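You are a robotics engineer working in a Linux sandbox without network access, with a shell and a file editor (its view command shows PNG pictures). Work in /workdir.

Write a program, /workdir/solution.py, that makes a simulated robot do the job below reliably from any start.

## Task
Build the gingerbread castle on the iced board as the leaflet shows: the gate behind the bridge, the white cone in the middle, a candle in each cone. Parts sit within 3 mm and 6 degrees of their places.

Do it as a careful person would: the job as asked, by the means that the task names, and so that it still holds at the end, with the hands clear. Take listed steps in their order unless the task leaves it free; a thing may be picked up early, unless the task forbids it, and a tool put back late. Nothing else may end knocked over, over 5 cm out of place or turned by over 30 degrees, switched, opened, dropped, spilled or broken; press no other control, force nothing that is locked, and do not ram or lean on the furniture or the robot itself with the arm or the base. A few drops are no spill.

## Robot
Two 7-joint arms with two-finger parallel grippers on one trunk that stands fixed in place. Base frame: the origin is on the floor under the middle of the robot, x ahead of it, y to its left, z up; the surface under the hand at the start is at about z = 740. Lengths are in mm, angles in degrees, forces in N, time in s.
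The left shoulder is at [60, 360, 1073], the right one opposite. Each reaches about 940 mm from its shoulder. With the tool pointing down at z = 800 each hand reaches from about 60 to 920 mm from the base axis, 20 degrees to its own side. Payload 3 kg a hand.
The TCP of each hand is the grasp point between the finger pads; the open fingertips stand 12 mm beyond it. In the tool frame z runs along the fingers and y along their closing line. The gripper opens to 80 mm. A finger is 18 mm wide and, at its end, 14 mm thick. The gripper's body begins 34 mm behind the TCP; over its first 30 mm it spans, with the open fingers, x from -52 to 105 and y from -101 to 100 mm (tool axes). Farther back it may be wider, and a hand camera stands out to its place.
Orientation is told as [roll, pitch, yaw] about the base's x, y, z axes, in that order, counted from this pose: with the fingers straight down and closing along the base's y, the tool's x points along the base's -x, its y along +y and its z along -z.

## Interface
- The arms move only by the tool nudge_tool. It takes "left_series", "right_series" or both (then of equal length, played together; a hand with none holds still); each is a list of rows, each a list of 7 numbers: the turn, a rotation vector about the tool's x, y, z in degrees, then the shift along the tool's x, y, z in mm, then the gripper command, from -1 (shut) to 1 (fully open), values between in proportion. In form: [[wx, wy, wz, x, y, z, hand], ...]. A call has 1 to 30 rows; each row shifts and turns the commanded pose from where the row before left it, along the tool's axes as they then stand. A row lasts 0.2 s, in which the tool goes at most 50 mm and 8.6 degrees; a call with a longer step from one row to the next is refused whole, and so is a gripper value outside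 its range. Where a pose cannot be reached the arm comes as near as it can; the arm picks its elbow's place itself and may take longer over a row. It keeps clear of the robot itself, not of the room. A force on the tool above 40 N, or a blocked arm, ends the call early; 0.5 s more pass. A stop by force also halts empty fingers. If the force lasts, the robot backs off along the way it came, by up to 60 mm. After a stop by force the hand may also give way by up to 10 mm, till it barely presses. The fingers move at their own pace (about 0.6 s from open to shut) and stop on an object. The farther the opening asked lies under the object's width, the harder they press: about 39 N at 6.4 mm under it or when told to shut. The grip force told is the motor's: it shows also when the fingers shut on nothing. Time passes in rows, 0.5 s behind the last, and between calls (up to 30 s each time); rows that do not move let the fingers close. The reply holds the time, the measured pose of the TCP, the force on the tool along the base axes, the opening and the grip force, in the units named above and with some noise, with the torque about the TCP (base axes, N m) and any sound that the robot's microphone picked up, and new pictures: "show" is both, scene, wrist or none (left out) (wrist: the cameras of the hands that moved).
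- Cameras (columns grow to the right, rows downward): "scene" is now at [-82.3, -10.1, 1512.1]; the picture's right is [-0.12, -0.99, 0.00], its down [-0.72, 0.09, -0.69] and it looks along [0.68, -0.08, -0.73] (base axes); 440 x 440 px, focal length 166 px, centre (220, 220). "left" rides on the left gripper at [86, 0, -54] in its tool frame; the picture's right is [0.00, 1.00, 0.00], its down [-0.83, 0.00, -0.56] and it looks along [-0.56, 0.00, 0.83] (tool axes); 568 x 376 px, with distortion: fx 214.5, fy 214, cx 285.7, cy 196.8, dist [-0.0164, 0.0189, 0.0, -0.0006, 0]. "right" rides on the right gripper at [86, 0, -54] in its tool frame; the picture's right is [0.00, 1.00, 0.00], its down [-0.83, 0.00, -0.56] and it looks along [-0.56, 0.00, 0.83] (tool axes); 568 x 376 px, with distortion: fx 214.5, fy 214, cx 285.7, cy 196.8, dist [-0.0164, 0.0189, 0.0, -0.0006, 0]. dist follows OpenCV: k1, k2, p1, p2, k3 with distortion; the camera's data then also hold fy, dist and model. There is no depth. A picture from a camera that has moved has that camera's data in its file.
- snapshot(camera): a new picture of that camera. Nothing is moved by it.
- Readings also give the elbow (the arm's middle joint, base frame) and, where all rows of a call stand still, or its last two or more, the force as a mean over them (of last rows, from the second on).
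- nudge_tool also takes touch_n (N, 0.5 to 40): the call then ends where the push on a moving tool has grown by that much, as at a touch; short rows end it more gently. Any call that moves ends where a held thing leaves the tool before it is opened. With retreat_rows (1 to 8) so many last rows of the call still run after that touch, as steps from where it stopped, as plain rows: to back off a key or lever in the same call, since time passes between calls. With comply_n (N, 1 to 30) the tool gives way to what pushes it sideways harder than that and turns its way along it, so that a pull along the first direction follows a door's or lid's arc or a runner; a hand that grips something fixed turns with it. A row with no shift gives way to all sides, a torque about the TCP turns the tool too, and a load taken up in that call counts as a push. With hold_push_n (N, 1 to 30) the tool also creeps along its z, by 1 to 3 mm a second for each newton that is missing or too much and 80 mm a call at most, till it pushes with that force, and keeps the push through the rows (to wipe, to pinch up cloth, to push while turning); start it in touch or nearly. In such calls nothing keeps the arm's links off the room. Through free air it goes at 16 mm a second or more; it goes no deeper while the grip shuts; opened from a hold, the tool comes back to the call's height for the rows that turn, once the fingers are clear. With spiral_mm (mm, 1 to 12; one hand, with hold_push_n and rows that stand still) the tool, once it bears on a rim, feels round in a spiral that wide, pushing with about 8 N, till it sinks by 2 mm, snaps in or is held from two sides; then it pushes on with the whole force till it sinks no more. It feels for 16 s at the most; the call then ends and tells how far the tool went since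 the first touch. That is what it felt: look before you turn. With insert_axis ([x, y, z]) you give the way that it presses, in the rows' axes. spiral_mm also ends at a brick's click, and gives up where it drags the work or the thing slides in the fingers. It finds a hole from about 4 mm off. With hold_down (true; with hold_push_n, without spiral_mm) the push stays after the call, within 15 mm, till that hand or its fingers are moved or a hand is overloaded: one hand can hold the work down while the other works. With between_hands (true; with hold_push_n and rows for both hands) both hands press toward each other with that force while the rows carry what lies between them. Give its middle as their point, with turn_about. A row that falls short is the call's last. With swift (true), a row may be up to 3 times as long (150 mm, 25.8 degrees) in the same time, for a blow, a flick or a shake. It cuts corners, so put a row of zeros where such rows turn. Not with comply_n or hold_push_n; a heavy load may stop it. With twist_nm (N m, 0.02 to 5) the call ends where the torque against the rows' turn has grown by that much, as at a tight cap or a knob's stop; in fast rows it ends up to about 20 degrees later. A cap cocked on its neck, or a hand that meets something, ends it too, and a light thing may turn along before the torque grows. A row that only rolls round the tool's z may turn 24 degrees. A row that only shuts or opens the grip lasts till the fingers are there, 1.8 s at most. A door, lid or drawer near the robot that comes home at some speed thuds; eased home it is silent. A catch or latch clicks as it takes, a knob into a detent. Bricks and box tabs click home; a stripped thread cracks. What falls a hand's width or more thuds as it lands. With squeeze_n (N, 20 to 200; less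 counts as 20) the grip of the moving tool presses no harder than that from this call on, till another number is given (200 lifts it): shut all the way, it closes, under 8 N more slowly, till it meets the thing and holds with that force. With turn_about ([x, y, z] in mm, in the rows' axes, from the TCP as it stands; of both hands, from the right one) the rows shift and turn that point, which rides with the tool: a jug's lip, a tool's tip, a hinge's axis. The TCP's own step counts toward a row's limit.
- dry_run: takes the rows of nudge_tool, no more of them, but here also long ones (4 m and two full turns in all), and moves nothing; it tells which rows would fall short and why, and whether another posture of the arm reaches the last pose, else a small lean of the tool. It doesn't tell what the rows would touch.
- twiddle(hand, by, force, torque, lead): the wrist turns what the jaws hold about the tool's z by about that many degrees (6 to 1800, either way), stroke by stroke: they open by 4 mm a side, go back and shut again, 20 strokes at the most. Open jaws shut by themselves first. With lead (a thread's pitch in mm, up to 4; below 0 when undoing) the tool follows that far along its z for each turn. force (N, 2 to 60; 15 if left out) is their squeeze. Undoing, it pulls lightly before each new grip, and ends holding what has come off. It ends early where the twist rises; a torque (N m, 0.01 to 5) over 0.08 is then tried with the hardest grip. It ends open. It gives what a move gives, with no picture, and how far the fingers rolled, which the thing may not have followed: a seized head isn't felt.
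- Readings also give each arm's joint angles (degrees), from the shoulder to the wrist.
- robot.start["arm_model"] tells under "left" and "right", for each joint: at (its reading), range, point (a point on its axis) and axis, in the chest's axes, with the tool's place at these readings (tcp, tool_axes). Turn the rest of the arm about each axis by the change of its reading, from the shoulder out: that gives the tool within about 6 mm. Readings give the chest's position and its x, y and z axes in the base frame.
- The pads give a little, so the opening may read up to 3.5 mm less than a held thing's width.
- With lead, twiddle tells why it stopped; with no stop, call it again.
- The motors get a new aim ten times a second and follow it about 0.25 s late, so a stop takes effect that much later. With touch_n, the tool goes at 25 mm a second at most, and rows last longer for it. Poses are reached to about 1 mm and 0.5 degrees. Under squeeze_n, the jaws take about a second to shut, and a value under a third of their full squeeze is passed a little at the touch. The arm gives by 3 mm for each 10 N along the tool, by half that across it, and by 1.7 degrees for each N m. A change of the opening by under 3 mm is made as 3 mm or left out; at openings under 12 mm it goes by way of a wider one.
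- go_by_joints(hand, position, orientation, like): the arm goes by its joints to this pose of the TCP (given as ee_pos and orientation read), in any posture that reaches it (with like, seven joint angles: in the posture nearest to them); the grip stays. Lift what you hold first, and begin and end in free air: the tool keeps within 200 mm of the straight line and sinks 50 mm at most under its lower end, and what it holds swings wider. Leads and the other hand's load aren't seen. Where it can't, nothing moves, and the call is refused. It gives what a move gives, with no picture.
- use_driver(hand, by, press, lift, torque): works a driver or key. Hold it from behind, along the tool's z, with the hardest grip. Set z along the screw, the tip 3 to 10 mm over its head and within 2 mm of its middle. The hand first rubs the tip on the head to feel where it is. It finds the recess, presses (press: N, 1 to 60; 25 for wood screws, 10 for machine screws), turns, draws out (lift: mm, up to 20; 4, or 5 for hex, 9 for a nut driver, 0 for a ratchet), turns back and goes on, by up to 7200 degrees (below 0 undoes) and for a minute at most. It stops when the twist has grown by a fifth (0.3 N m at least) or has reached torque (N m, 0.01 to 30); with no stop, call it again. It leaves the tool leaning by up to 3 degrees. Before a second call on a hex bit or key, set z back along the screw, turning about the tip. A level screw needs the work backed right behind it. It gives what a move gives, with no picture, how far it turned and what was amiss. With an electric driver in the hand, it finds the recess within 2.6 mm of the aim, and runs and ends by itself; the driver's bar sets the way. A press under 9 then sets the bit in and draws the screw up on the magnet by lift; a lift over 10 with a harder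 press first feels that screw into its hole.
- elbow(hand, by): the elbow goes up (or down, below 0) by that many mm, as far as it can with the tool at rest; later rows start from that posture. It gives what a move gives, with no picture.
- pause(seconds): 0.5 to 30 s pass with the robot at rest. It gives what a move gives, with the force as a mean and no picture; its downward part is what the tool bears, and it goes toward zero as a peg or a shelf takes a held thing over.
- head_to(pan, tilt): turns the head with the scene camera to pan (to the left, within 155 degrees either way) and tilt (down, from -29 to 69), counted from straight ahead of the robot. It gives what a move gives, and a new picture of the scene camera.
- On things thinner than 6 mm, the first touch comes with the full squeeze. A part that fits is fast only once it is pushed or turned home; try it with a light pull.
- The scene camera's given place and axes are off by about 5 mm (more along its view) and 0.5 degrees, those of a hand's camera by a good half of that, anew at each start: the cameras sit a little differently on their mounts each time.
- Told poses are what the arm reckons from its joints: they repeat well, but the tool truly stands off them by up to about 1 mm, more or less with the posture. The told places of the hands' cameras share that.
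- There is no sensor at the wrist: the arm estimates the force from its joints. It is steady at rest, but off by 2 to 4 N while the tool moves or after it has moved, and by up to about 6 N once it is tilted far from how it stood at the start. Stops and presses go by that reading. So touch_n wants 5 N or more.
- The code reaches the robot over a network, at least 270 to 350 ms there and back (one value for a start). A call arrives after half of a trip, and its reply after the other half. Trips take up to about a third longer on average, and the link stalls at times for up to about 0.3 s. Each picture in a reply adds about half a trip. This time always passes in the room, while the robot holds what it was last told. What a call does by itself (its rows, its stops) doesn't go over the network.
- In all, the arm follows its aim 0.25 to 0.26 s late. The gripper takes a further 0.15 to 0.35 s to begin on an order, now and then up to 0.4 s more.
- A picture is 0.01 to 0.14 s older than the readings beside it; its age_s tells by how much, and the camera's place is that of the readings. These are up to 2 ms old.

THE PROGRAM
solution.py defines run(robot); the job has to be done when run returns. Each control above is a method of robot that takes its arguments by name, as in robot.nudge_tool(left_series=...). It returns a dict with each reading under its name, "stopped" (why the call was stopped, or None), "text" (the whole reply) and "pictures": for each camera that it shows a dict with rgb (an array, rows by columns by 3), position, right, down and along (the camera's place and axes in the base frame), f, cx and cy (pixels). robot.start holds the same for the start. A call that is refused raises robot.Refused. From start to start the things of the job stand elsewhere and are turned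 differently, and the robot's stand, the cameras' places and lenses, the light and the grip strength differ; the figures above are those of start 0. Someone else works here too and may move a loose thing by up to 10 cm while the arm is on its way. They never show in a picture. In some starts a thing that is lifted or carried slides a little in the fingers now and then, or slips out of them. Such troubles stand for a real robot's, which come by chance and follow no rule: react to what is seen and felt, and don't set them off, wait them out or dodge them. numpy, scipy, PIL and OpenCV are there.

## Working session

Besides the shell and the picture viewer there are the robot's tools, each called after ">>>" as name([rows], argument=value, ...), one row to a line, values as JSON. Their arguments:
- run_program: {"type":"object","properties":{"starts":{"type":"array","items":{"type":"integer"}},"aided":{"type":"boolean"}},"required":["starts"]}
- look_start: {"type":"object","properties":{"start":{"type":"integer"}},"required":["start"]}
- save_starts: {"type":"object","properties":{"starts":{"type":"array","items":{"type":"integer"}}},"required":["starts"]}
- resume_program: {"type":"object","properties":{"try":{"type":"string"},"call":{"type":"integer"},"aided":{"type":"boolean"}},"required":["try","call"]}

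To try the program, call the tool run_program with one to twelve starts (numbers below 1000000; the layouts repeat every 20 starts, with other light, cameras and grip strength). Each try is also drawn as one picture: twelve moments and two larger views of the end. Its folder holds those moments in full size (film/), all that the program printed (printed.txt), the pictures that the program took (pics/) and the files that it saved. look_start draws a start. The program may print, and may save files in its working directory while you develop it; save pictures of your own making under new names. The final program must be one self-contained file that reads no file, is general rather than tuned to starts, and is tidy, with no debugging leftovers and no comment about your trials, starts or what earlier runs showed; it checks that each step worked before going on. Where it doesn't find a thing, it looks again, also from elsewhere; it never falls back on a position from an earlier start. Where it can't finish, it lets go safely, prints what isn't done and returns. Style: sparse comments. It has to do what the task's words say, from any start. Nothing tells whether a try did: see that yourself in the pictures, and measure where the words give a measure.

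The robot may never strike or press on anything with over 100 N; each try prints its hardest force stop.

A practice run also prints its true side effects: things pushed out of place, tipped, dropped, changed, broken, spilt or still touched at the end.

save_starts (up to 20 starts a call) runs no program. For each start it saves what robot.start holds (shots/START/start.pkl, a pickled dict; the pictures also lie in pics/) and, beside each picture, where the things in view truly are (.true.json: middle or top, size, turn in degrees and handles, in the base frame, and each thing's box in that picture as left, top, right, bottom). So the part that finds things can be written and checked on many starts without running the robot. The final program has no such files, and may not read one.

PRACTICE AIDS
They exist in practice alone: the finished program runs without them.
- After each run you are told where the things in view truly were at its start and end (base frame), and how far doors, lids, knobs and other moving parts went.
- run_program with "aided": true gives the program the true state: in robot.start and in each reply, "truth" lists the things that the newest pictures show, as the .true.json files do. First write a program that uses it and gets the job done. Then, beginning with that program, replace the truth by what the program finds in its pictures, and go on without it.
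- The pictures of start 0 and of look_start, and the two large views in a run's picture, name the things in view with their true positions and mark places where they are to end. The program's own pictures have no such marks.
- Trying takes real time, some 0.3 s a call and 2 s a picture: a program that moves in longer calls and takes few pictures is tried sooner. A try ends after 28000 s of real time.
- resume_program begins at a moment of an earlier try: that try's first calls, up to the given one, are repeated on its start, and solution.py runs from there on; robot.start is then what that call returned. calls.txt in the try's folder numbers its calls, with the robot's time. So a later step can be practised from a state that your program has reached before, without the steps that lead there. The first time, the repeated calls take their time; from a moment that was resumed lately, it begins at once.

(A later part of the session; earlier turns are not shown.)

```bash
cd /workdir && cat mk.sh && wc -l src/*.py dev/*.py && cat src/10_base.py src/20_shapes.py
```

```text
#!/bin/bash
# mk.sh [final]
cd /workdir; cat src/[0-9]*.py > solution.py
[ "$1" = final ] || cat dev/hook.py >> solution.py
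python3 -m py_compile solution.py && wc -l solution.py; rm -rf __pycache__
  100 src/10_base.py
  172 src/20_shapes.py
  114 src/30_view.py
  105 src/40_fit.py
  141 src/45_find.py
   97 src/50_arm.py
  140 src/60_plan.py
  338 src/70_build.py
   59 dev/calib0.py
   39 dev/calib1.py
   39 dev/cam.py
   39 dev/col.py
   50 dev/data.py
   42 dev/dims.py
   19 dev/e1.py
   23 dev/e2.py
   70 dev/e3.py
   22 dev/e4.py
   68 dev/hook.py
   36 dev/lib0.py
   16 dev/meas.py
    8 dev/show.py
   18 dev/t.py
   21 dev/t2.py
   10 dev/tab.py
   18 dev/v.py
 1804 total
"""Builds the gingerbread castle, guided by the hand cameras. Lengths in mm, angles in degrees."""
import collections
import dataclasses
import functools
import itertools

import cv2
import numpy as np
from scipy import ndimage
from scipy.spatial.transform import Rotation

TABLE = 740.0
TRAY = TABLE + 4
ICING = TABLE + 18
UP = np.array([0.0, 0.0, 1.0])
TOOL_DOWN = np.diag([-1.0, 1.0, -1.0, 1.0])
LENS = np.array([86.0, 0.0, -54.0])
LENS_AXIS = np.array([-0.56, 0.0, 0.83])
SIDE = {"left": 1, "right": -1}


class Trouble(Exception):
    """A step did not work; it may be tried again after a new look."""


# ---------------------------------------------------------------- frames

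def frame(at=(0, 0, 0), yaw=0.0, pitch=0.0, roll=0.0):
    T = np.eye(4)
    T[:3, :3] = Rotation.from_euler("xyz", [roll, pitch, yaw], degrees=True).as_matrix()
    T[:3, 3] = at
    return T


def twist(v):
    """The frame of a shift v[:3] and a rotation vector v[3:]."""
    T = np.eye(4)
    T[:3, :3] = cv2.Rodrigues(np.radians(np.asarray(v[3:], float)))[0]
    T[:3, 3] = v[:3]
    return T


def untwist(T):
    return np.r_[T[:3, 3], Rotation.from_matrix(T[:3, :3]).as_rotvec(degrees=True)]


def inverse(T):
    out = np.eye(4)
    out[:3, :3] = T[:3, :3].T
    out[:3, 3] = -T[:3, :3].T @ T[:3, 3]
    return out


def apply(T, points):
    return np.asarray(points, float) @ T[:3, :3].T + T[:3, 3]


def shifted(T, by):
    out = T.copy()
    out[:3, 3] += by
    return out


def at_height(T, z):
    return shifted(T, UP * (z - T[2, 3]))


def unit(v):
    return v / (np.linalg.norm(v, axis=-1, keepdims=True) + 1e-12)


def wrap(angle):
    return (angle + 180) % 360 - 180


def heading(v):
    return np.degrees(np.arctan2(v[1], v[0]))


def angle_between(a, b):
    return np.degrees(np.arccos(np.clip(np.dot(unit(a), unit(b)), -1, 1)))


def tilt(T):
    return angle_between(T[:3, 2], UP)


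def upright(T, z):
    return frame((*T[:2, 3], z), heading(T[:3, 0]))


def tool_pose(at, yaw=0.0, pitch=0.0):
    return frame(at, yaw, pitch) @ TOOL_DOWN


def camera_pose(target, distance, yaw, pitch):
    """The tool pose from which the hand camera looks at target."""
    T = tool_pose(target, yaw, pitch)
    return shifted(T, -T[:3, :3] @ (LENS + LENS_AXIS * distance))


# ---------------------------------------------------------------- shapes

def oblong(w, d, cut=0.0):
    x, y = w / 2, d / 2
    corner = [(x, y - cut), (x - cut, y)] if cut else [(x, y)]
    half = corner + [(-a, b) for a, b in corner[::-1]]
    return np.array(half + [(-a, -b) for a, b in half])


def circle(r, n=28):
    a = np.arange(n) * 2 * np.pi / n
    return r * np.c_[np.cos(a), np.sin(a)]


def along(a, b, step):
    n = max(1, int(round(np.linalg.norm(b - a) / step)))
    return a + ((np.arange(n) + 0.5) / n)[:, None] * (b - a)


class Solid:
    """A convex body through a stack of (height, outline) rings."""

    def __init__(self, colour, rings, at=(0, 0, 0), step=3.0):
        self.colour = colour
        V = np.array([np.c_[o, np.full(len(o), z)] for z, o in rings]) + at
        side = unit(np.cross(np.roll(V, -1, 1)[:-1] - V[:-1], V[1:] - V[:-1]))
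        cap = np.broadcast_to(UP, V[:1].shape)
        faces = np.concatenate([-cap, side, cap])
        self.corners = V.reshape(-1, 3)
        self.normals = np.unique(faces.reshape(-1, 3).round(5), axis=0)
        self.offsets = (self.corners @ self.normals.T).max(0)
        self.middle = self.corners.mean(0)
        self.radius = np.linalg.norm(self.corners - self.middle, axis=1).max()
        edges = []
        for k, i in np.ndindex(V.shape[:2]):
            ends = [(V[k, (i + 1) % V.shape[1]], faces[k, i])]
            if k + 1 < len(V):
                ends.append((V[k + 1, i], side[k, i - 1]))
            for end, other in ends:
                if np.linalg.norm(end - V[k, i]) > 1.4:
                    edges += [(p, unit(end - V[k, i]), faces[k + 1, i], other)
                              for p in along(V[k, i], end, step)]
        self.edges = np.array(edges)

    def distance(self, points):
        return (points @ self.normals.T - self.offsets).max(-1)

    def hides(self, eye, points, grow):
        ray = points - eye
        length = np.linalg.norm(ray, axis=1)
        to = self.middle - eye
        hidden = to @ to - (ray @ to / length) ** 2 < (self.radius + 2) ** 2
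        if not hidden.any():
            return hidden
        rate = ray[hidden] @ self.normals.T
        t = (self.offsets + grow - self.normals @ eye) / np.where(abs(rate) < 1e-9, 1e-9, rate)
        enter = np.where(rate < 0, t, 0).max(1)
        leave = np.where(rate >= 0, t, 9).min(1)
        hidden[hidden] = (enter < leave) & (enter < 1 - 3 / length[hidden])
        return hidden


def block(colour, w, d, z0, z1, at=(0, 0, 0), step=3.0):
    return Solid(colour, [(z0, oblong(w, d)), (z1, oblong(w, d))], at, step)


def turned(colour, profile, n=28, step=2.0):
    return Solid(colour, [(z, circle(r, n)) for z, r in profile], step=step)


class Shape:
    """Solids with their foot at the origin, and outlines painted on upward faces."""

    def __init__(self, solids, painted=()):
        self.solids = solids
        self.edges = np.vstack([s.edges for s in solids] + [e for _, e in painted])
        self.corners = np.vstack([s.corners for s in solids] or [self.edges[:, 0]])
        self.height = self.corners[:, 2].max()
        self.middle = (self.corners.min(0) + self.corners.max(0)) / 2
        self.radius = np.linalg.norm(self.corners - self.middle, axis=1).max()
        self.colours = np.array([s.colour for s in solids for _ in s.edges] + [c for c, e in painted for _ in e])
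        self.painted = np.arange(len(self.edges)) >= sum(len(s.edges) for s in solids)

    def distance(self, pose, points):
        local = apply(inverse(pose), points)
        return np.min([s.distance(local) for s in self.solids], axis=0)

    def hides(self, pose, eye, points, grow):
        back = inverse(pose)
        eye, points = apply(back, eye), apply(back, points)
        hidden = np.zeros(len(points), bool)
        if (unit(points - eye) @ (self.middle - eye) > 0).any():
            for solid in self.solids:
                hidden |= solid.hides(eye, points, grow)
        return hidden


def rim(w, d, at, radius, side):
    """The border of a patch with round corners, for the icing inside it (side 1) or round it (side -1)."""
    arcs = np.radians(np.arange(0, 360, 90)[:, None] + np.linspace(0, 90, 4))
    centres = oblong(w - 2 * radius, d - 2 * radius)
    points = (centres[:, None] + radius * np.stack([np.cos(arcs), np.sin(arcs)], -1)).reshape(-1, 2)
    points = np.c_[points, np.zeros(len(points))] + at
    edges = [(p, unit(b - a), UP, side * np.cross(unit(b - a), UP))
             for a, b in zip(points, np.roll(points, -1, 0)) if np.linalg.norm(b - a) > 2
             for p in along(a, b, 3 if side < 0 else 8)]
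    return "icing", np.array(edges)


def pad_shape(opening):
    """The borders of the dark finger pads in the tool frame."""
    edges = []
    for s in (1, -1):
        for a, b, face, out in (((9, 9.5, -3), (9, 9.5, 8), (1, 0, 0), (0, 1, 0)),
                                ((9, 1, 9.7), (9, 8, 9.7), (1, 0, 0), (0, 0, 1))):
            a, b = (np.array([a, b]) + (0, opening / 2, 0)) * (1, s, 1)
            edges += [(p, unit(b - a), face, np.multiply(out, (1, s, 1))) for p in along(a, b, 0.7)]
    return Shape([], [("pad", np.array(edges))])


def tower_shape(w, h):
    body = Solid("crust", [(z, oblong(w - less, w - less, 1)) for z, less in ((0, 1.2), (0.9, 0), (h - 1.3, 0), (h, 2.6))])
    return Shape([body, turned("white", [(h, 10.5), (h + 6, 10.5), (h + 8, 8.4)])])


def cone_shape(band):
    return Shape([turned("wafer", [(12.7, 15.3), (49.2, 6.9)]), turned(band, [(0, 16.1), (12.7, 16.1)])])


@functools.lru_cache(None)
def hand_shape(opening, whole=True):
    """The hand in the tool frame: the whole of it, or the part that its camera sees."""
    solids = [block("", 38, 202, -100, -36, step=7)]
    if whole:
        solids += [block("", 64, 64, -200, -95, step=9), block("", 26, 42, -83, -43, (-40, 0, 0), 5),
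                   Solid("", [(-85, oblong(4, 28) + (93, 0)), (-66, oblong(38, 28) + (93, 0)),
                              (-48, oblong(4, 28) + (92, 0))], step=5),
                   Solid("", [(-100, oblong(4, 14) + (30, 0)), (-89, oblong(30, 14) + (38, 0)),
                              (-70, oblong(4, 14) + (82, 0))], step=6)]
    for s in (1, -1):
        def section(w, inner, outer):
            return oblong(w, outer - inner) + (0, s * (opening + inner + outer) / 2)
        solids += [Solid("", [(-9, section(18, 0, 14)), (9.5, section(18, 0, 12))]),
                   Solid("", [(-24, section(20, 14, 26)), (-8, section(18, 7, 14))]),
                   Solid("", [(-36, section(21, 11, 27)), (-23, section(20, 13, 26))])]
    return Shape(solids)


# The castle's frame lies on the icing over the middle pocket; the bridge is on its -y side.
SPAN = 62.0
POCKET_DEPTH = 6.0
BRIDGE_AT = np.array([0.0, -91.0, 0.0])
CORNERS = [np.array([x * SPAN, y * SPAN, 0]) for x, y in ((-1, -1), (1, -1), (1, 1), (-1, 1))]
POCKETS = [(37.7, 37.7, c) for c in CORNERS] + [(49.7, 49.7, np.zeros(3)), (32, 46, BRIDGE_AT)]
MOATS = [(75.6, 21, np.array([x, -95.3, 0])) for x in (-54.4, 54.4)]
BOARD_MIDDLE = np.array([0.0, -21.9, 0.0])
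BOARD = Shape([block("", 199.6, 235.4, -POCKET_DEPTH, 0, BOARD_MIDDLE, 6)],
              [rim(199.6, 235.4, BOARD_MIDDLE, 8, 1)]
              + [rim(*p, 1, -1) for p in POCKETS] + [rim(*m, 6, -1) for m in MOATS])
PANEL = Shape([block("crust", 99, 5.8, 0, 57.8, step=2)]
              + [block("crust", 9.8, 5.8, 57.8, 65.8, (x, 0, 0), 2) for x in (-33, -11, 11, 33)])
SHAPES = {
    "keep": tower_shape(48, 105),
    "tower": tower_shape(35.9, 85),
    "wall": PANEL,
    "gate": PANEL,
    "pink cone": cone_shape("pink"),
    "white cone": cone_shape("white"),
    "bridge": Shape([Solid("cocoa", [(0, oblong(29.8, 44)), (11, oblong(29.8, 44)), (16.1, oblong(28.2, 41.5))], step=2)]),
    "candle": Shape([turned("blue", [(0, 2.95), (53.2, 2.95), (56, 2)], 12, 1.5)]),
}
```

```bash
cd /workdir && cat src/30_view.py src/40_fit.py
```

```text
# ---------------------------------------------------------------- pictures

GREEN = np.array([-0.29, -0.51])
NEUTRAL = (np.zeros(2), 135.0)


def chroma(rgb):
    level = np.log(rgb + 10)
    return level[..., 0] - level[..., 1], level[..., 2] - level[..., 1]


def ramp(x, none, full):
    return np.clip((x - none) / (full - none), 0, 1)


def colours(rgb, balance):
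    """How far each pixel has each of the colours, from 0 to 1."""
    cast, level = balance
    red, blue = chroma(rgb)
    red, blue, light = red - cast[0], blue - cast[1], rgb.mean(-1) / level
    tint = np.hypot(red, blue)
    green = ramp(red, -0.06, -0.18) * ramp(blue, -0.1, -0.3)
    return {
        "green": green,
        "icing": green * ramp(light, 0.35, 0.6),
        "blue": ramp(blue - red, 0.15, 0.4) * ramp(red, 0.05, -0.1),
        "crust": ramp(red, 0.25, 0.36) * ramp(blue, -0.1, -0.22) * ramp(light, 1.35, 1.1),
        "wafer": ramp(blue, -0.12, -0.42) * ramp(red, -0.05, 0.08) * ramp(red, 0.42, 0.32),
        "pink": ramp(red + blue, 0.25, 0.45) * ramp(blue, -0.05, 0.05),
        "cocoa": ramp(light, 0.75, 0.55) * ramp(red, 0.06, 0.15) * ramp(blue, -0.22, -0.13) * ramp(blue, 0.14, 0.06),
        "white": ramp(tint, 0.2, 0.1) * ramp(light, 0.7, 1.0),
        "window": ramp(blue, -0.55, -0.7) * ramp(red, 0.0, 0.1),
        "pad": ramp(light, 0.95, 0.6) * ramp(tint, 0.3, 0.2),
    }


def lookup(image, pixels):
    """Interpolated values of an image at pixels; zero outside it."""
    flat = pixels.reshape(-1, 2).astype(np.float32)
    rows = np.zeros((-(-max(len(flat), 1) // 512) * 512, 2), np.float32)
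    rows[:len(flat)] = flat
    values = cv2.remap(image, rows.reshape(-1, 512, 2), None, cv2.INTER_LINEAR)
    return values.reshape(len(rows), -1)[:len(flat)].reshape(pixels.shape[:-1] + image.shape[2:])


class View:
    """A picture, the pose of its camera and the hand that shows in it."""

    def __init__(self, picture, pose, balance=NEUTRAL, tool=None, opening=None):
        self.rgb = np.asarray(picture["rgb"], np.float32)
        self.light = (self.rgb / 255) ** 2.2
        self.size = np.array(self.rgb.shape[1::-1])
        self.focal = np.array([picture["f"], picture.get("fy", picture["f"])])
        self.centre = np.array([picture["cx"], picture["cy"]]) - 0.5
        self.dist = np.asarray(picture.get("dist", np.zeros(5)), float)
        self.pose, self.tool, self.opening = pose, tool, opening
        self.hand = [] if tool is None else [(hand_shape(round(opening), False), tool)]
        self.set_balance(balance)

    def set_balance(self, balance):
        self.balance = balance
        self.maps = {k: np.float32(m) for k, m in colours(cv2.GaussianBlur(self.rgb, (0, 0), 0.6), balance).items()}

    @property
    def eye(self):
        return self.pose[:3, 3]

    def project(self, points):
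        """Pixels of world points; those out of the lens's field land far outside the picture."""
        P = (points - self.eye) @ self.pose[:3, :3]
        depth = np.maximum(P[..., 2], 1e-3)
        x, y = np.clip(P[..., 0] / depth, -2, 2), np.clip(P[..., 1] / depth, -2, 2)
        k1, k2, p1, p2, k3 = self.dist
        r = x * x + y * y
        gain = 1 + r * (k1 + r * (k2 + r * k3))
        u = x * gain + 2 * p1 * x * y + p2 * (r + 2 * x * x)
        v = y * gain + 2 * p2 * x * y + p1 * (r + 2 * y * y)
        return np.stack([u, v], -1) * self.focal + self.centre

    def on_level(self, pixels, z):
        """Where the rays of these pixels meet the height z."""
        flat = (np.asarray(pixels, float) - self.centre) / self.focal
        flat = cv2.undistortPoints(flat[:, None], np.eye(3), self.dist)[:, 0]
        ray = np.c_[flat, np.ones(len(flat))] @ self.pose[:3, :3].T
        return self.eye + ray * ((z - self.eye[2]) / np.minimum(ray[:, 2], -1e-3))[:, None]

    def inside(self, pixels, margin=0):
        return ((pixels >= margin) & (pixels <= self.size - 1 - margin)).all(-1)

    def blind(self, others):
        """The pixels that the hand and these shapes cover."""
        mask = np.zeros(self.rgb.shape[:2], np.uint8)
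        for shape, pose in [*self.hand, *others]:
            for solid in shape.solids:
                points = apply(pose, solid.edges[:, 0])
                points = points[(points - self.eye) @ self.pose[:3, 2] > 5]
                if len(points):
                    cv2.fillConvexPoly(mask, cv2.convexHull(np.int32(self.project(points).round())), 1)
        return cv2.dilate(mask, np.ones((3, 3), np.uint8))

    def sees(self, points, others=(), margin=2):
        seen = self.inside(self.project(points), margin)
        for shape, pose in others:
            seen[seen] = ~shape.hides(pose, self.eye, points[seen], 1.0)
        return seen


def told_pose(picture):
    pose = np.eye(4)
    pose[:3, :3] = Rotation.from_matrix(np.c_[picture["right"], picture["down"], picture["along"]]).as_matrix()
    pose[:3, 3] = picture["position"]
    return pose


# ---------------------------------------------------------------- fitting shapes to pictures

def outline(view, shape, pose, others):
    """The points of the shape's outline that show in the view, their outward normals and colours."""
    eye = apply(inverse(pose), view.eye)
    at, tangent, first, second = shape.edges.transpose(1, 0, 2)
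    facing = [((eye - at) * n).sum(1) > 0 for n in (first, second)]
    index = np.flatnonzero(np.where(shape.painted, facing[0], facing[0] != facing[1]) & (shape.colours != ""))
    out = unit(np.cross(tangent[index], at[index] - eye))
    away = np.where(shape.painted[index, None], second[index], first[index] + second[index])
    out *= np.sign((out * away).sum(1))[:, None]
    points, colour = apply(pose, at[index]), shape.colours[index]
    pixel = np.linalg.norm(points - view.eye, axis=1, keepdims=True) / view.focal[0]
    beside = points + 1.5 * pixel * (out @ pose[:3, :3].T)
    keep = view.sees(points, others, 4) & view.sees(beside, others, 4)
    keep &= ~shape.hides(pose, view.eye, points, -0.3)
    for other, place in [(shape, pose), *others]:
        back = inverse(place)
        for solid in other.solids:
            same = keep & (colour == solid.colour)
            if same.any():
                far = apply(back, 4 * beside[same] - 3 * view.eye)
                keep[same] = ~solid.hides(apply(back, view.eye), far, 0)
    points, index = points[keep], index[keep]
    pixels = view.project(points)
    step = view.project(points + tangent[index] @ pose[:3, :3].T * 0.1) - pixels
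    normals = unit(step[:, ::-1] * (1, -1))
    normals *= np.sign((normals * (view.project(beside[keep]) - pixels)).sum(1))[:, None]
    return points, normals, colour[keep], np.clip(np.linalg.norm(step, axis=1) * 15, 0.05, 1)


def find_edges(view, pixels, normals, colour, reach):
    """Signed distances in pixels to where each point's colour ends, and how clear that edge is."""
    n = int(reach * 2)
    steps = np.arange(-n - 4, n + 5) / 2
    track = pixels[:, None] + normals[:, None] * steps[:, None]
    light, own = lookup(view.light, track), np.zeros(track.shape[:2])
    for c in set(colour):
        own[colour == c] = lookup(view.maps[c], track[colour == c])
    slope = sum(np.linalg.norm(d, axis=2) for d in (light[:, 4:] - light[:, :-4], light[:, 3:-1] - light[:, 1:-3]))
    before, here, after = slope[:, 1:-3], slope[:, 2:-2], slope[:, 3:-1]
    ends = np.clip(np.maximum(own[:, :-8], own[:, 1:-7]) - np.minimum(own[:, 8:], own[:, 7:-1]), 0, 1)
    contrast = here / np.sqrt(light[:, 4:-4].mean(2) + 0.005)
    clear = ends * ramp(contrast, 0.08, 0.55) * (here >= before) * (here > after)
    clear *= view.inside(track[:, :-8], 1) & view.inside(track[:, 8:], 1)
    rows, best = np.arange(len(pixels)), (clear * (1 - 0.6 * (steps[4:-4] / (reach + 1)) ** 2)).argmax(1)
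    a, b, c = before[rows, best], here[rows, best], after[rows, best]
    return steps[4:-4][best] + np.clip((c - a) / (4 * (2 * b - a - c) + 1e-6), -0.3, 0.3), clear[rows, best]


def motion_rates(points, gradient, about):
    """How an edge moves in the picture with each part of a twist in the frame about."""
    local = gradient @ about[:3, :3]
    return np.c_[local, np.radians(np.cross(apply(inverse(about), points), local))]


def measure(view, shape, pose, others, reach):
    """For the outline's points: pixels per mm of shift, gap to the edge, its weight, the outline's share."""
    points, normals, colour, share = outline(view, shape, pose, others)
    pixels = view.project(points)
    gap, clear = find_edges(view, pixels, normals, colour, reach)
    gradient = np.stack([((view.project(points + e) - pixels) * normals).sum(1) * 10 for e in np.eye(3) / 10], 1)
    return points, gradient, gap, clear * share, share


class Fit:
    """The motion that lays the outlines of bodies, pairs of shape and pose, on the edges in the views.

    sigma tells how far they may be off, along and round the axes of about (or of the first body).
    With lens_sigma, a twist common to the views' cameras is found too, also from the finger pads.
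    """

    def __init__(self, views, bodies, sigma, others, reaches, about=None, lens_sigma=None):
        about = bodies[0][1] if about is None else about
        prior = np.diag(1 / np.square([*sigma, *(lens_sigma or [1e-3] * 6)]))
        cameras, x, moved = [v.pose for v in views], np.zeros(12), bodies
        for reach in reaches:
            rows = []
            for view in views:
                for k, body in enumerate(moved):
                    around = [*view.hand, *others, *moved[:k], *moved[k + 1:]]
                    points, gradient, *rest = measure(view, *body, around, reach)
                    rows.append((np.c_[motion_rates(points, gradient, about @ twist(x[:6])),
                                       -motion_rates(points, gradient, view.pose)], *rest))
                if lens_sigma and reach < reaches[0]:
                    points, gradient, *rest = measure(view, pad_shape(view.opening), view.tool, [], 1.5 * reach)
                    rows.append((np.c_[np.zeros((len(points), 6)), -motion_rates(points, gradient, view.pose)], *rest))
            rates, gaps, weights, shares = map(np.concatenate, zip(*rows))
            step = np.zeros(12)
            for scale in np.geomspace(reach, max(0.4, reach / 6), 6):
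                w = weights / (1 + ((gaps - rates @ step) / scale) ** 2) ** 2
                grip = rates.T @ (rates * w[:, None]) + prior
                step = np.linalg.solve(grip, rates.T @ (w * gaps) - prior @ x)
            x += step
            moved = [(shape, about @ twist(x[:6]) @ inverse(about) @ pose) for shape, pose in bodies]
            if lens_sigma:
                for view, camera in zip(views, cameras):
                    view.pose = camera @ twist(x[6:])
        near = np.exp(-(gaps - rates @ step) ** 2 / 1.5) * np.minimum(shares, 2.5 * weights)
        self.pose, self.shift, self.lens = moved[0][1], x[:6], twist(x[6:])
        self.doubt = np.sqrt(np.diag(np.linalg.inv(grip)))[:6]
        self.support = near.sum()
        self.share = self.support / (shares.sum() + 3)
```

```bash
cd /workdir && cat src/45_find.py src/50_arm.py
```

```text
# ---------------------------------------------------------------- finding things

class Thing:
    def __init__(self, kind, pose):
        self.kind, self.pose, self.place = kind, pose, None

    @property
    def shape(self):
        return SHAPES[self.kind]

    @property
    def body(self):
        return self.shape, self.pose

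    @property
    def middle(self):
        return apply(self.pose, self.shape.middle)


def grid(centre, half, step):
    ticks = np.arange(-half, half + 1e-6, step)
    return np.stack([*np.meshgrid(centre[0] + ticks, centre[1] + ticks, indexing="ij"), np.zeros((len(ticks),) * 2)], -1)


def correlate(image, kernel):
    return cv2.filter2D(np.float32(image), -1, np.float32(kernel), borderType=cv2.BORDER_CONSTANT)


def spot_board(view, centre, half, others=()):
    """The board's rough pose and how well (up to 1) the icing's colours agree with it."""
    points, step = grid(centre, half, 4) + UP * ICING, 4
    pixels = view.project(points)
    seen = view.inside(pixels) * (1 - lookup(np.float32(view.blind(others)), pixels))
    green, blue = (seen * (2 * lookup(view.maps[c], pixels) - 1) for c in ("green", "blue"))
    best = (None, -1)
    for yaw in range(0, 360, 4):
        local = apply(frame(BOARD_MIDDLE, -yaw), grid((0, 0), 168, step))

        def within(patches, more=0):
            return np.any([(abs(local - at)[..., :2] < (w / 2 + more, d / 2 + more)).all(-1) for w, d, at in patches], 0)
        moat, plate = within(MOATS), [(200, 236, BOARD_MIDDLE)]
        icing = within(plate) & ~within(POCKETS) & ~moat
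        bare = within(plate, 12) & ~icing
        score = 0.4 * correlate(green, icing / icing.sum() - bare / bare.sum()) + 0.2 * correlate(blue, moat / moat.sum())
        at = np.unravel_index(score.argmax(), score.shape)
        if score[at] > best[1]:
            best = frame(points[at], yaw) @ frame(-BOARD_MIDDLE), score[at]
    return best


def shading(views, pose, normal, spots, beside, others):
    """How much brighter a face is at spots than beside them, and the weight of that evidence."""
    total = weight = 0.0
    spots, beside = apply(pose, spots), apply(pose, beside)
    for view in views:
        ray = view.eye - spots.mean(0)
        size = ray @ pose[:3, :3] @ normal * view.focal[0] / (ray @ ray)
        seen = view.sees(spots, [*view.hand, *others]) & view.sees(beside, [*view.hand, *others])
        if size > 0.1 and seen.any():
            a, b = (lookup(view.rgb, view.project(p[seen])).mean() + 5 for p in (spots, beside))
            weight += size * seen.mean()
            total += size * seen.mean() * (a - b) / (a + b)
    return total, weight


def face_points(xs, y, zs):
    return np.array([(x, y, z) for x in xs for z in zs], float)


def identify(views, kind, pose, others):
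    """What the marks on a thing say: its kind, its pose with the grooves to +x and +y, and if that is sure."""
    if kind == "tower":
        spots, beside = face_points((-2, 2), 18, range(44, 59, 2)), face_points((-12, 12), 18, range(44, 59, 2))
        bright = np.array([shading(views, pose @ frame(yaw=90 * k), (0, 1, 0), spots, beside, others)[0] for k in range(4)])
        bright = bright[2:] - bright[:2]
        if bright[0] < 0:
            pose = pose @ frame(yaw=180)
        if bright[0] * bright[1] > 0:
            pose = pose @ frame(yaw=90)
        return kind, pose, abs(bright).min() > 0.03
    if kind in ("wall", "gate"):
        spots, beside = face_points((-4, 4), 3, range(20, 37, 2)), face_points((-21, 21), 3, range(24, 41, 2))
        faces = [shading(views, pose @ frame(yaw=yaw), (0, 1, 0), beside, beside * (1.65, 1, 1), others) for yaw in (0, 180)]
        arch = [shading(views, pose @ frame(yaw=yaw), (0, 1, 0), spots, beside * (1.65, 1, 1), others) for yaw in (0, 180)]
        (windows, weight), (arch, _) = np.sum(faces, 0), np.sum(arch, 0)
        return "wall" if windows + arch > 0 else "gate", pose, abs(windows + arch) > 0.03
    if "cone" in kind:
        band, pink = apply(pose, np.c_[circle(16.2), np.full(28, 6)]), []
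        for view in views:
            seen = view.sees(band, [*view.hand, *others])
            seen &= ((view.eye - band) * unit(band - band.mean(0))).sum(1) > 0.3 * np.linalg.norm(view.eye - band[0])
            pink += list(lookup(view.maps["pink"], view.project(band[seen])))
        return "pink cone" if np.sum(pink) > 0.2 * len(pink) else "white cone", pose, len(pink) > 4
    return kind, pose, True


class Search:
    """Looks for shapes in the space that all views show in the shape's colour."""
    STEP = 2.0

    def __init__(self, views, centre, half):
        self.views, self.ground = views, grid(centre, half, self.STEP)
        self.pixels = functools.lru_cache(None)(lambda z: [v.project(self.ground + UP * z) for v in views])

    def evidence(self, colour, others):
        maps = []
        for view in self.views:
            own = np.maximum(view.maps[colour], view.maps["window"] * (colour == "crust"))
            own = ramp(own, 0.55, 0.8) if colour == "wafer" else ramp(own, 0.15, 0.5)
            own = cv2.erode(cv2.dilate(own, np.ones((7, 7), np.uint8)), np.ones((5, 5), np.uint8))
            open_ = 1 - np.float32(view.blind(others))
            maps.append(np.dstack([(1 - own) * open_, open_]))

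        @functools.lru_cache(None)
        def level(z):
            values = np.array([lookup(m, p) for m, p in zip(maps, self.pixels(z))])
            against, count = values[..., 0], values[..., 1].sum(0)
            return (1 - against.max(0) - against.sum(0) / (count + 1e-3)) * np.minimum(count, 2) / 2
        return level

    def candidates(self, solid, rests, others):
        """Poses of a solid, best first; rests are its possible poses over the origin."""
        level = self.evidence(solid.colour, others)
        around = grid((0, 0), 2 * np.ceil(solid.radius / 2) + 8, self.STEP)
        scores = []
        for rest in rests:
            heights = apply(rest, solid.corners)[:, 2]
            middle, score, count = apply(rest, solid.middle) * (1, 1, 0), 0, 0
            for z in np.unique(np.round(np.linspace(heights.min(), heights.max(), 9)[1::2] / 2) * 2):
                distance = solid.distance(apply(inverse(rest), around + middle + UP * z))
                core, halo = distance < -0.5, (distance > 2.5) & (distance < 7)
                if core.any():
                    score, count = score + correlate(level(z), core / core.sum() - 0.5 * halo / halo.sum()), count + 1
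            scores.append(score / count)
        best, which = np.max(scores, 0), np.argmax(scores, 0)
        peaks = np.argwhere((best == ndimage.maximum_filter(best, 9)) & (best > 0.3))
        for at in sorted(map(tuple, peaks), key=lambda at: -best[at])[:12]:
            rest = rests[which[at]]
            yield shifted(rest, self.ground[at] - apply(rest, solid.middle) * (1, 1, 0))


# ---------------------------------------------------------------- arms

class Arm:
    SQUEEZE = 20

    def __init__(self, robot, name):
        self.robot, self.name, self.side = robot, name, SIDE[name]
        self.shoulder = np.array([60.0, 360.0 * self.side, 1073.0])
        self.home = tool_pose((340, 370 * self.side, 1050))
        self.note(robot.start)
        self.asked = self.opening
        self.mount = inverse(self.tool) @ told_pose(robot.start["pictures"][name])
        self.balance = NEUTRAL
        self.load, self.hold = None, None

    def note(self, reply):
        roll, pitch, yaw = reply[self.name + "_orientation"]
        self.tool = frame(reply[self.name + "_ee_pos"], yaw, pitch, roll) @ TOOL_DOWN
        self.opening = reply[self.name + "_opening"]

    def bearing(self, point):
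        return heading(point - self.shoulder)

    def angles(self, pose):
        """Roll, pitch and yaw of a tool pose, and the yaw's offset from the middle of the wrist's range."""
        roll, pitch, yaw = Rotation.from_matrix((pose @ TOOL_DOWN)[:3, :3]).as_euler("xyz", degrees=True)
        middle = self.bearing(pose[:3, 3]) - 45 * self.side
        return roll, pitch, middle + wrap(yaw - middle), wrap(yaw - middle)

    def stretch(self, pose):
        axis = pose[:3, 2]
        flange = pose[:3, 3] - 207 * axis - self.shoulder
        return np.linalg.norm(flange - 88 * unit(flange - axis * (flange @ axis)))

    def effort(self, pose, rise=0.0):
        """How awkward a tool pose is, also when raised; infinite if out of reach."""
        stretch = max(self.stretch(pose), self.stretch(shifted(pose, UP * rise)))
        lean = 180 - tilt(pose)
        if stretch > 703 or self.stretch(pose) < 240 or lean > 58:
            return np.inf
        turn = abs(self.angles(pose)[3])
        return np.inf if turn > 152 else 1.5 * (lean / 10) ** 2 + max(0, stretch - 680) / 5 + (turn / 100) ** 4

    def rows(self, path, pace, turn=8.0):
        """Rows that lead through the poses of path; they ease in and out at each of them."""
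        rows, last = [], self.tool
        for goal in path:
            a, b = (np.r_[p[:3, 3], self.angles(p)[:3]] for p in (last, goal))
            n = int(np.ceil(max(np.linalg.norm((b - a)[:3]) / pace, np.abs(b - a)[3:].sum() / turn, 1e-3)))
            steps = np.r_[0.4, np.ones(n), 0.4] if 10 < pace < 100 else np.ones(n)
            for part in np.cumsum(steps) / steps.sum():
                x = a + part * (b - a)
                pose = frame(x[:3], x[5], x[4], x[3]) @ TOOL_DOWN
                step = untwist(inverse(last) @ pose)
                rows.append([*map(float, step[3:]), *map(float, step[:3]), self.grip])
                last = pose
        return rows

    @property
    def grip(self):
        return float(np.clip(self.asked / 40 - 1, -1, 1))

    def send(self, rows, **options):
        reply = self.robot.nudge_tool(**{self.name + "_series": rows}, squeeze_n=self.SQUEEZE, **options)
        self.note(reply)
        return reply

    def can_follow(self, path):
        rows = self.rows(path, 400, 100)
        return "every row is in reach" in self.robot.dry_run(**{self.name + "_series": rows})["text"]

    def move(self, *path, pace=45):
        rows = self.rows(path, pace)
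        for i in range(0, len(rows), 30):
            stopped = self.send(rows[i:i + 30])["stopped"]
            if stopped:
                raise Trouble(f"the {self.name} arm was stopped: {stopped}")
        miss = untwist(inverse(self.tool) @ path[-1])
        if np.linalg.norm(miss[:3]) > 8 or np.linalg.norm(miss[3:]) > 3:
            raise Trouble(f"the {self.name} arm fell short")

    def feel(self, *path, pace=2, force=6):
        """Moves slowly and tells whether a touch ended the move."""
        rows = self.rows(path, pace, 2)
        return any(self.send(rows[i:i + 30], touch_n=force)["stopped"] for i in range(0, len(rows), 30))

    def set_opening(self, opening):
        self.asked = opening
        self.send([[0, 0, 0, 0, 0, 0, self.grip]])

    def look(self):
        picture = self.send([[0, 0, 0, 0, 0, 0, self.grip]], show="wrist")["pictures"][self.name]
        if self.load:
            self.load.pose = self.tool @ self.hold
        return View(picture, self.tool @ self.mount, self.balance, self.tool, self.opening)
```

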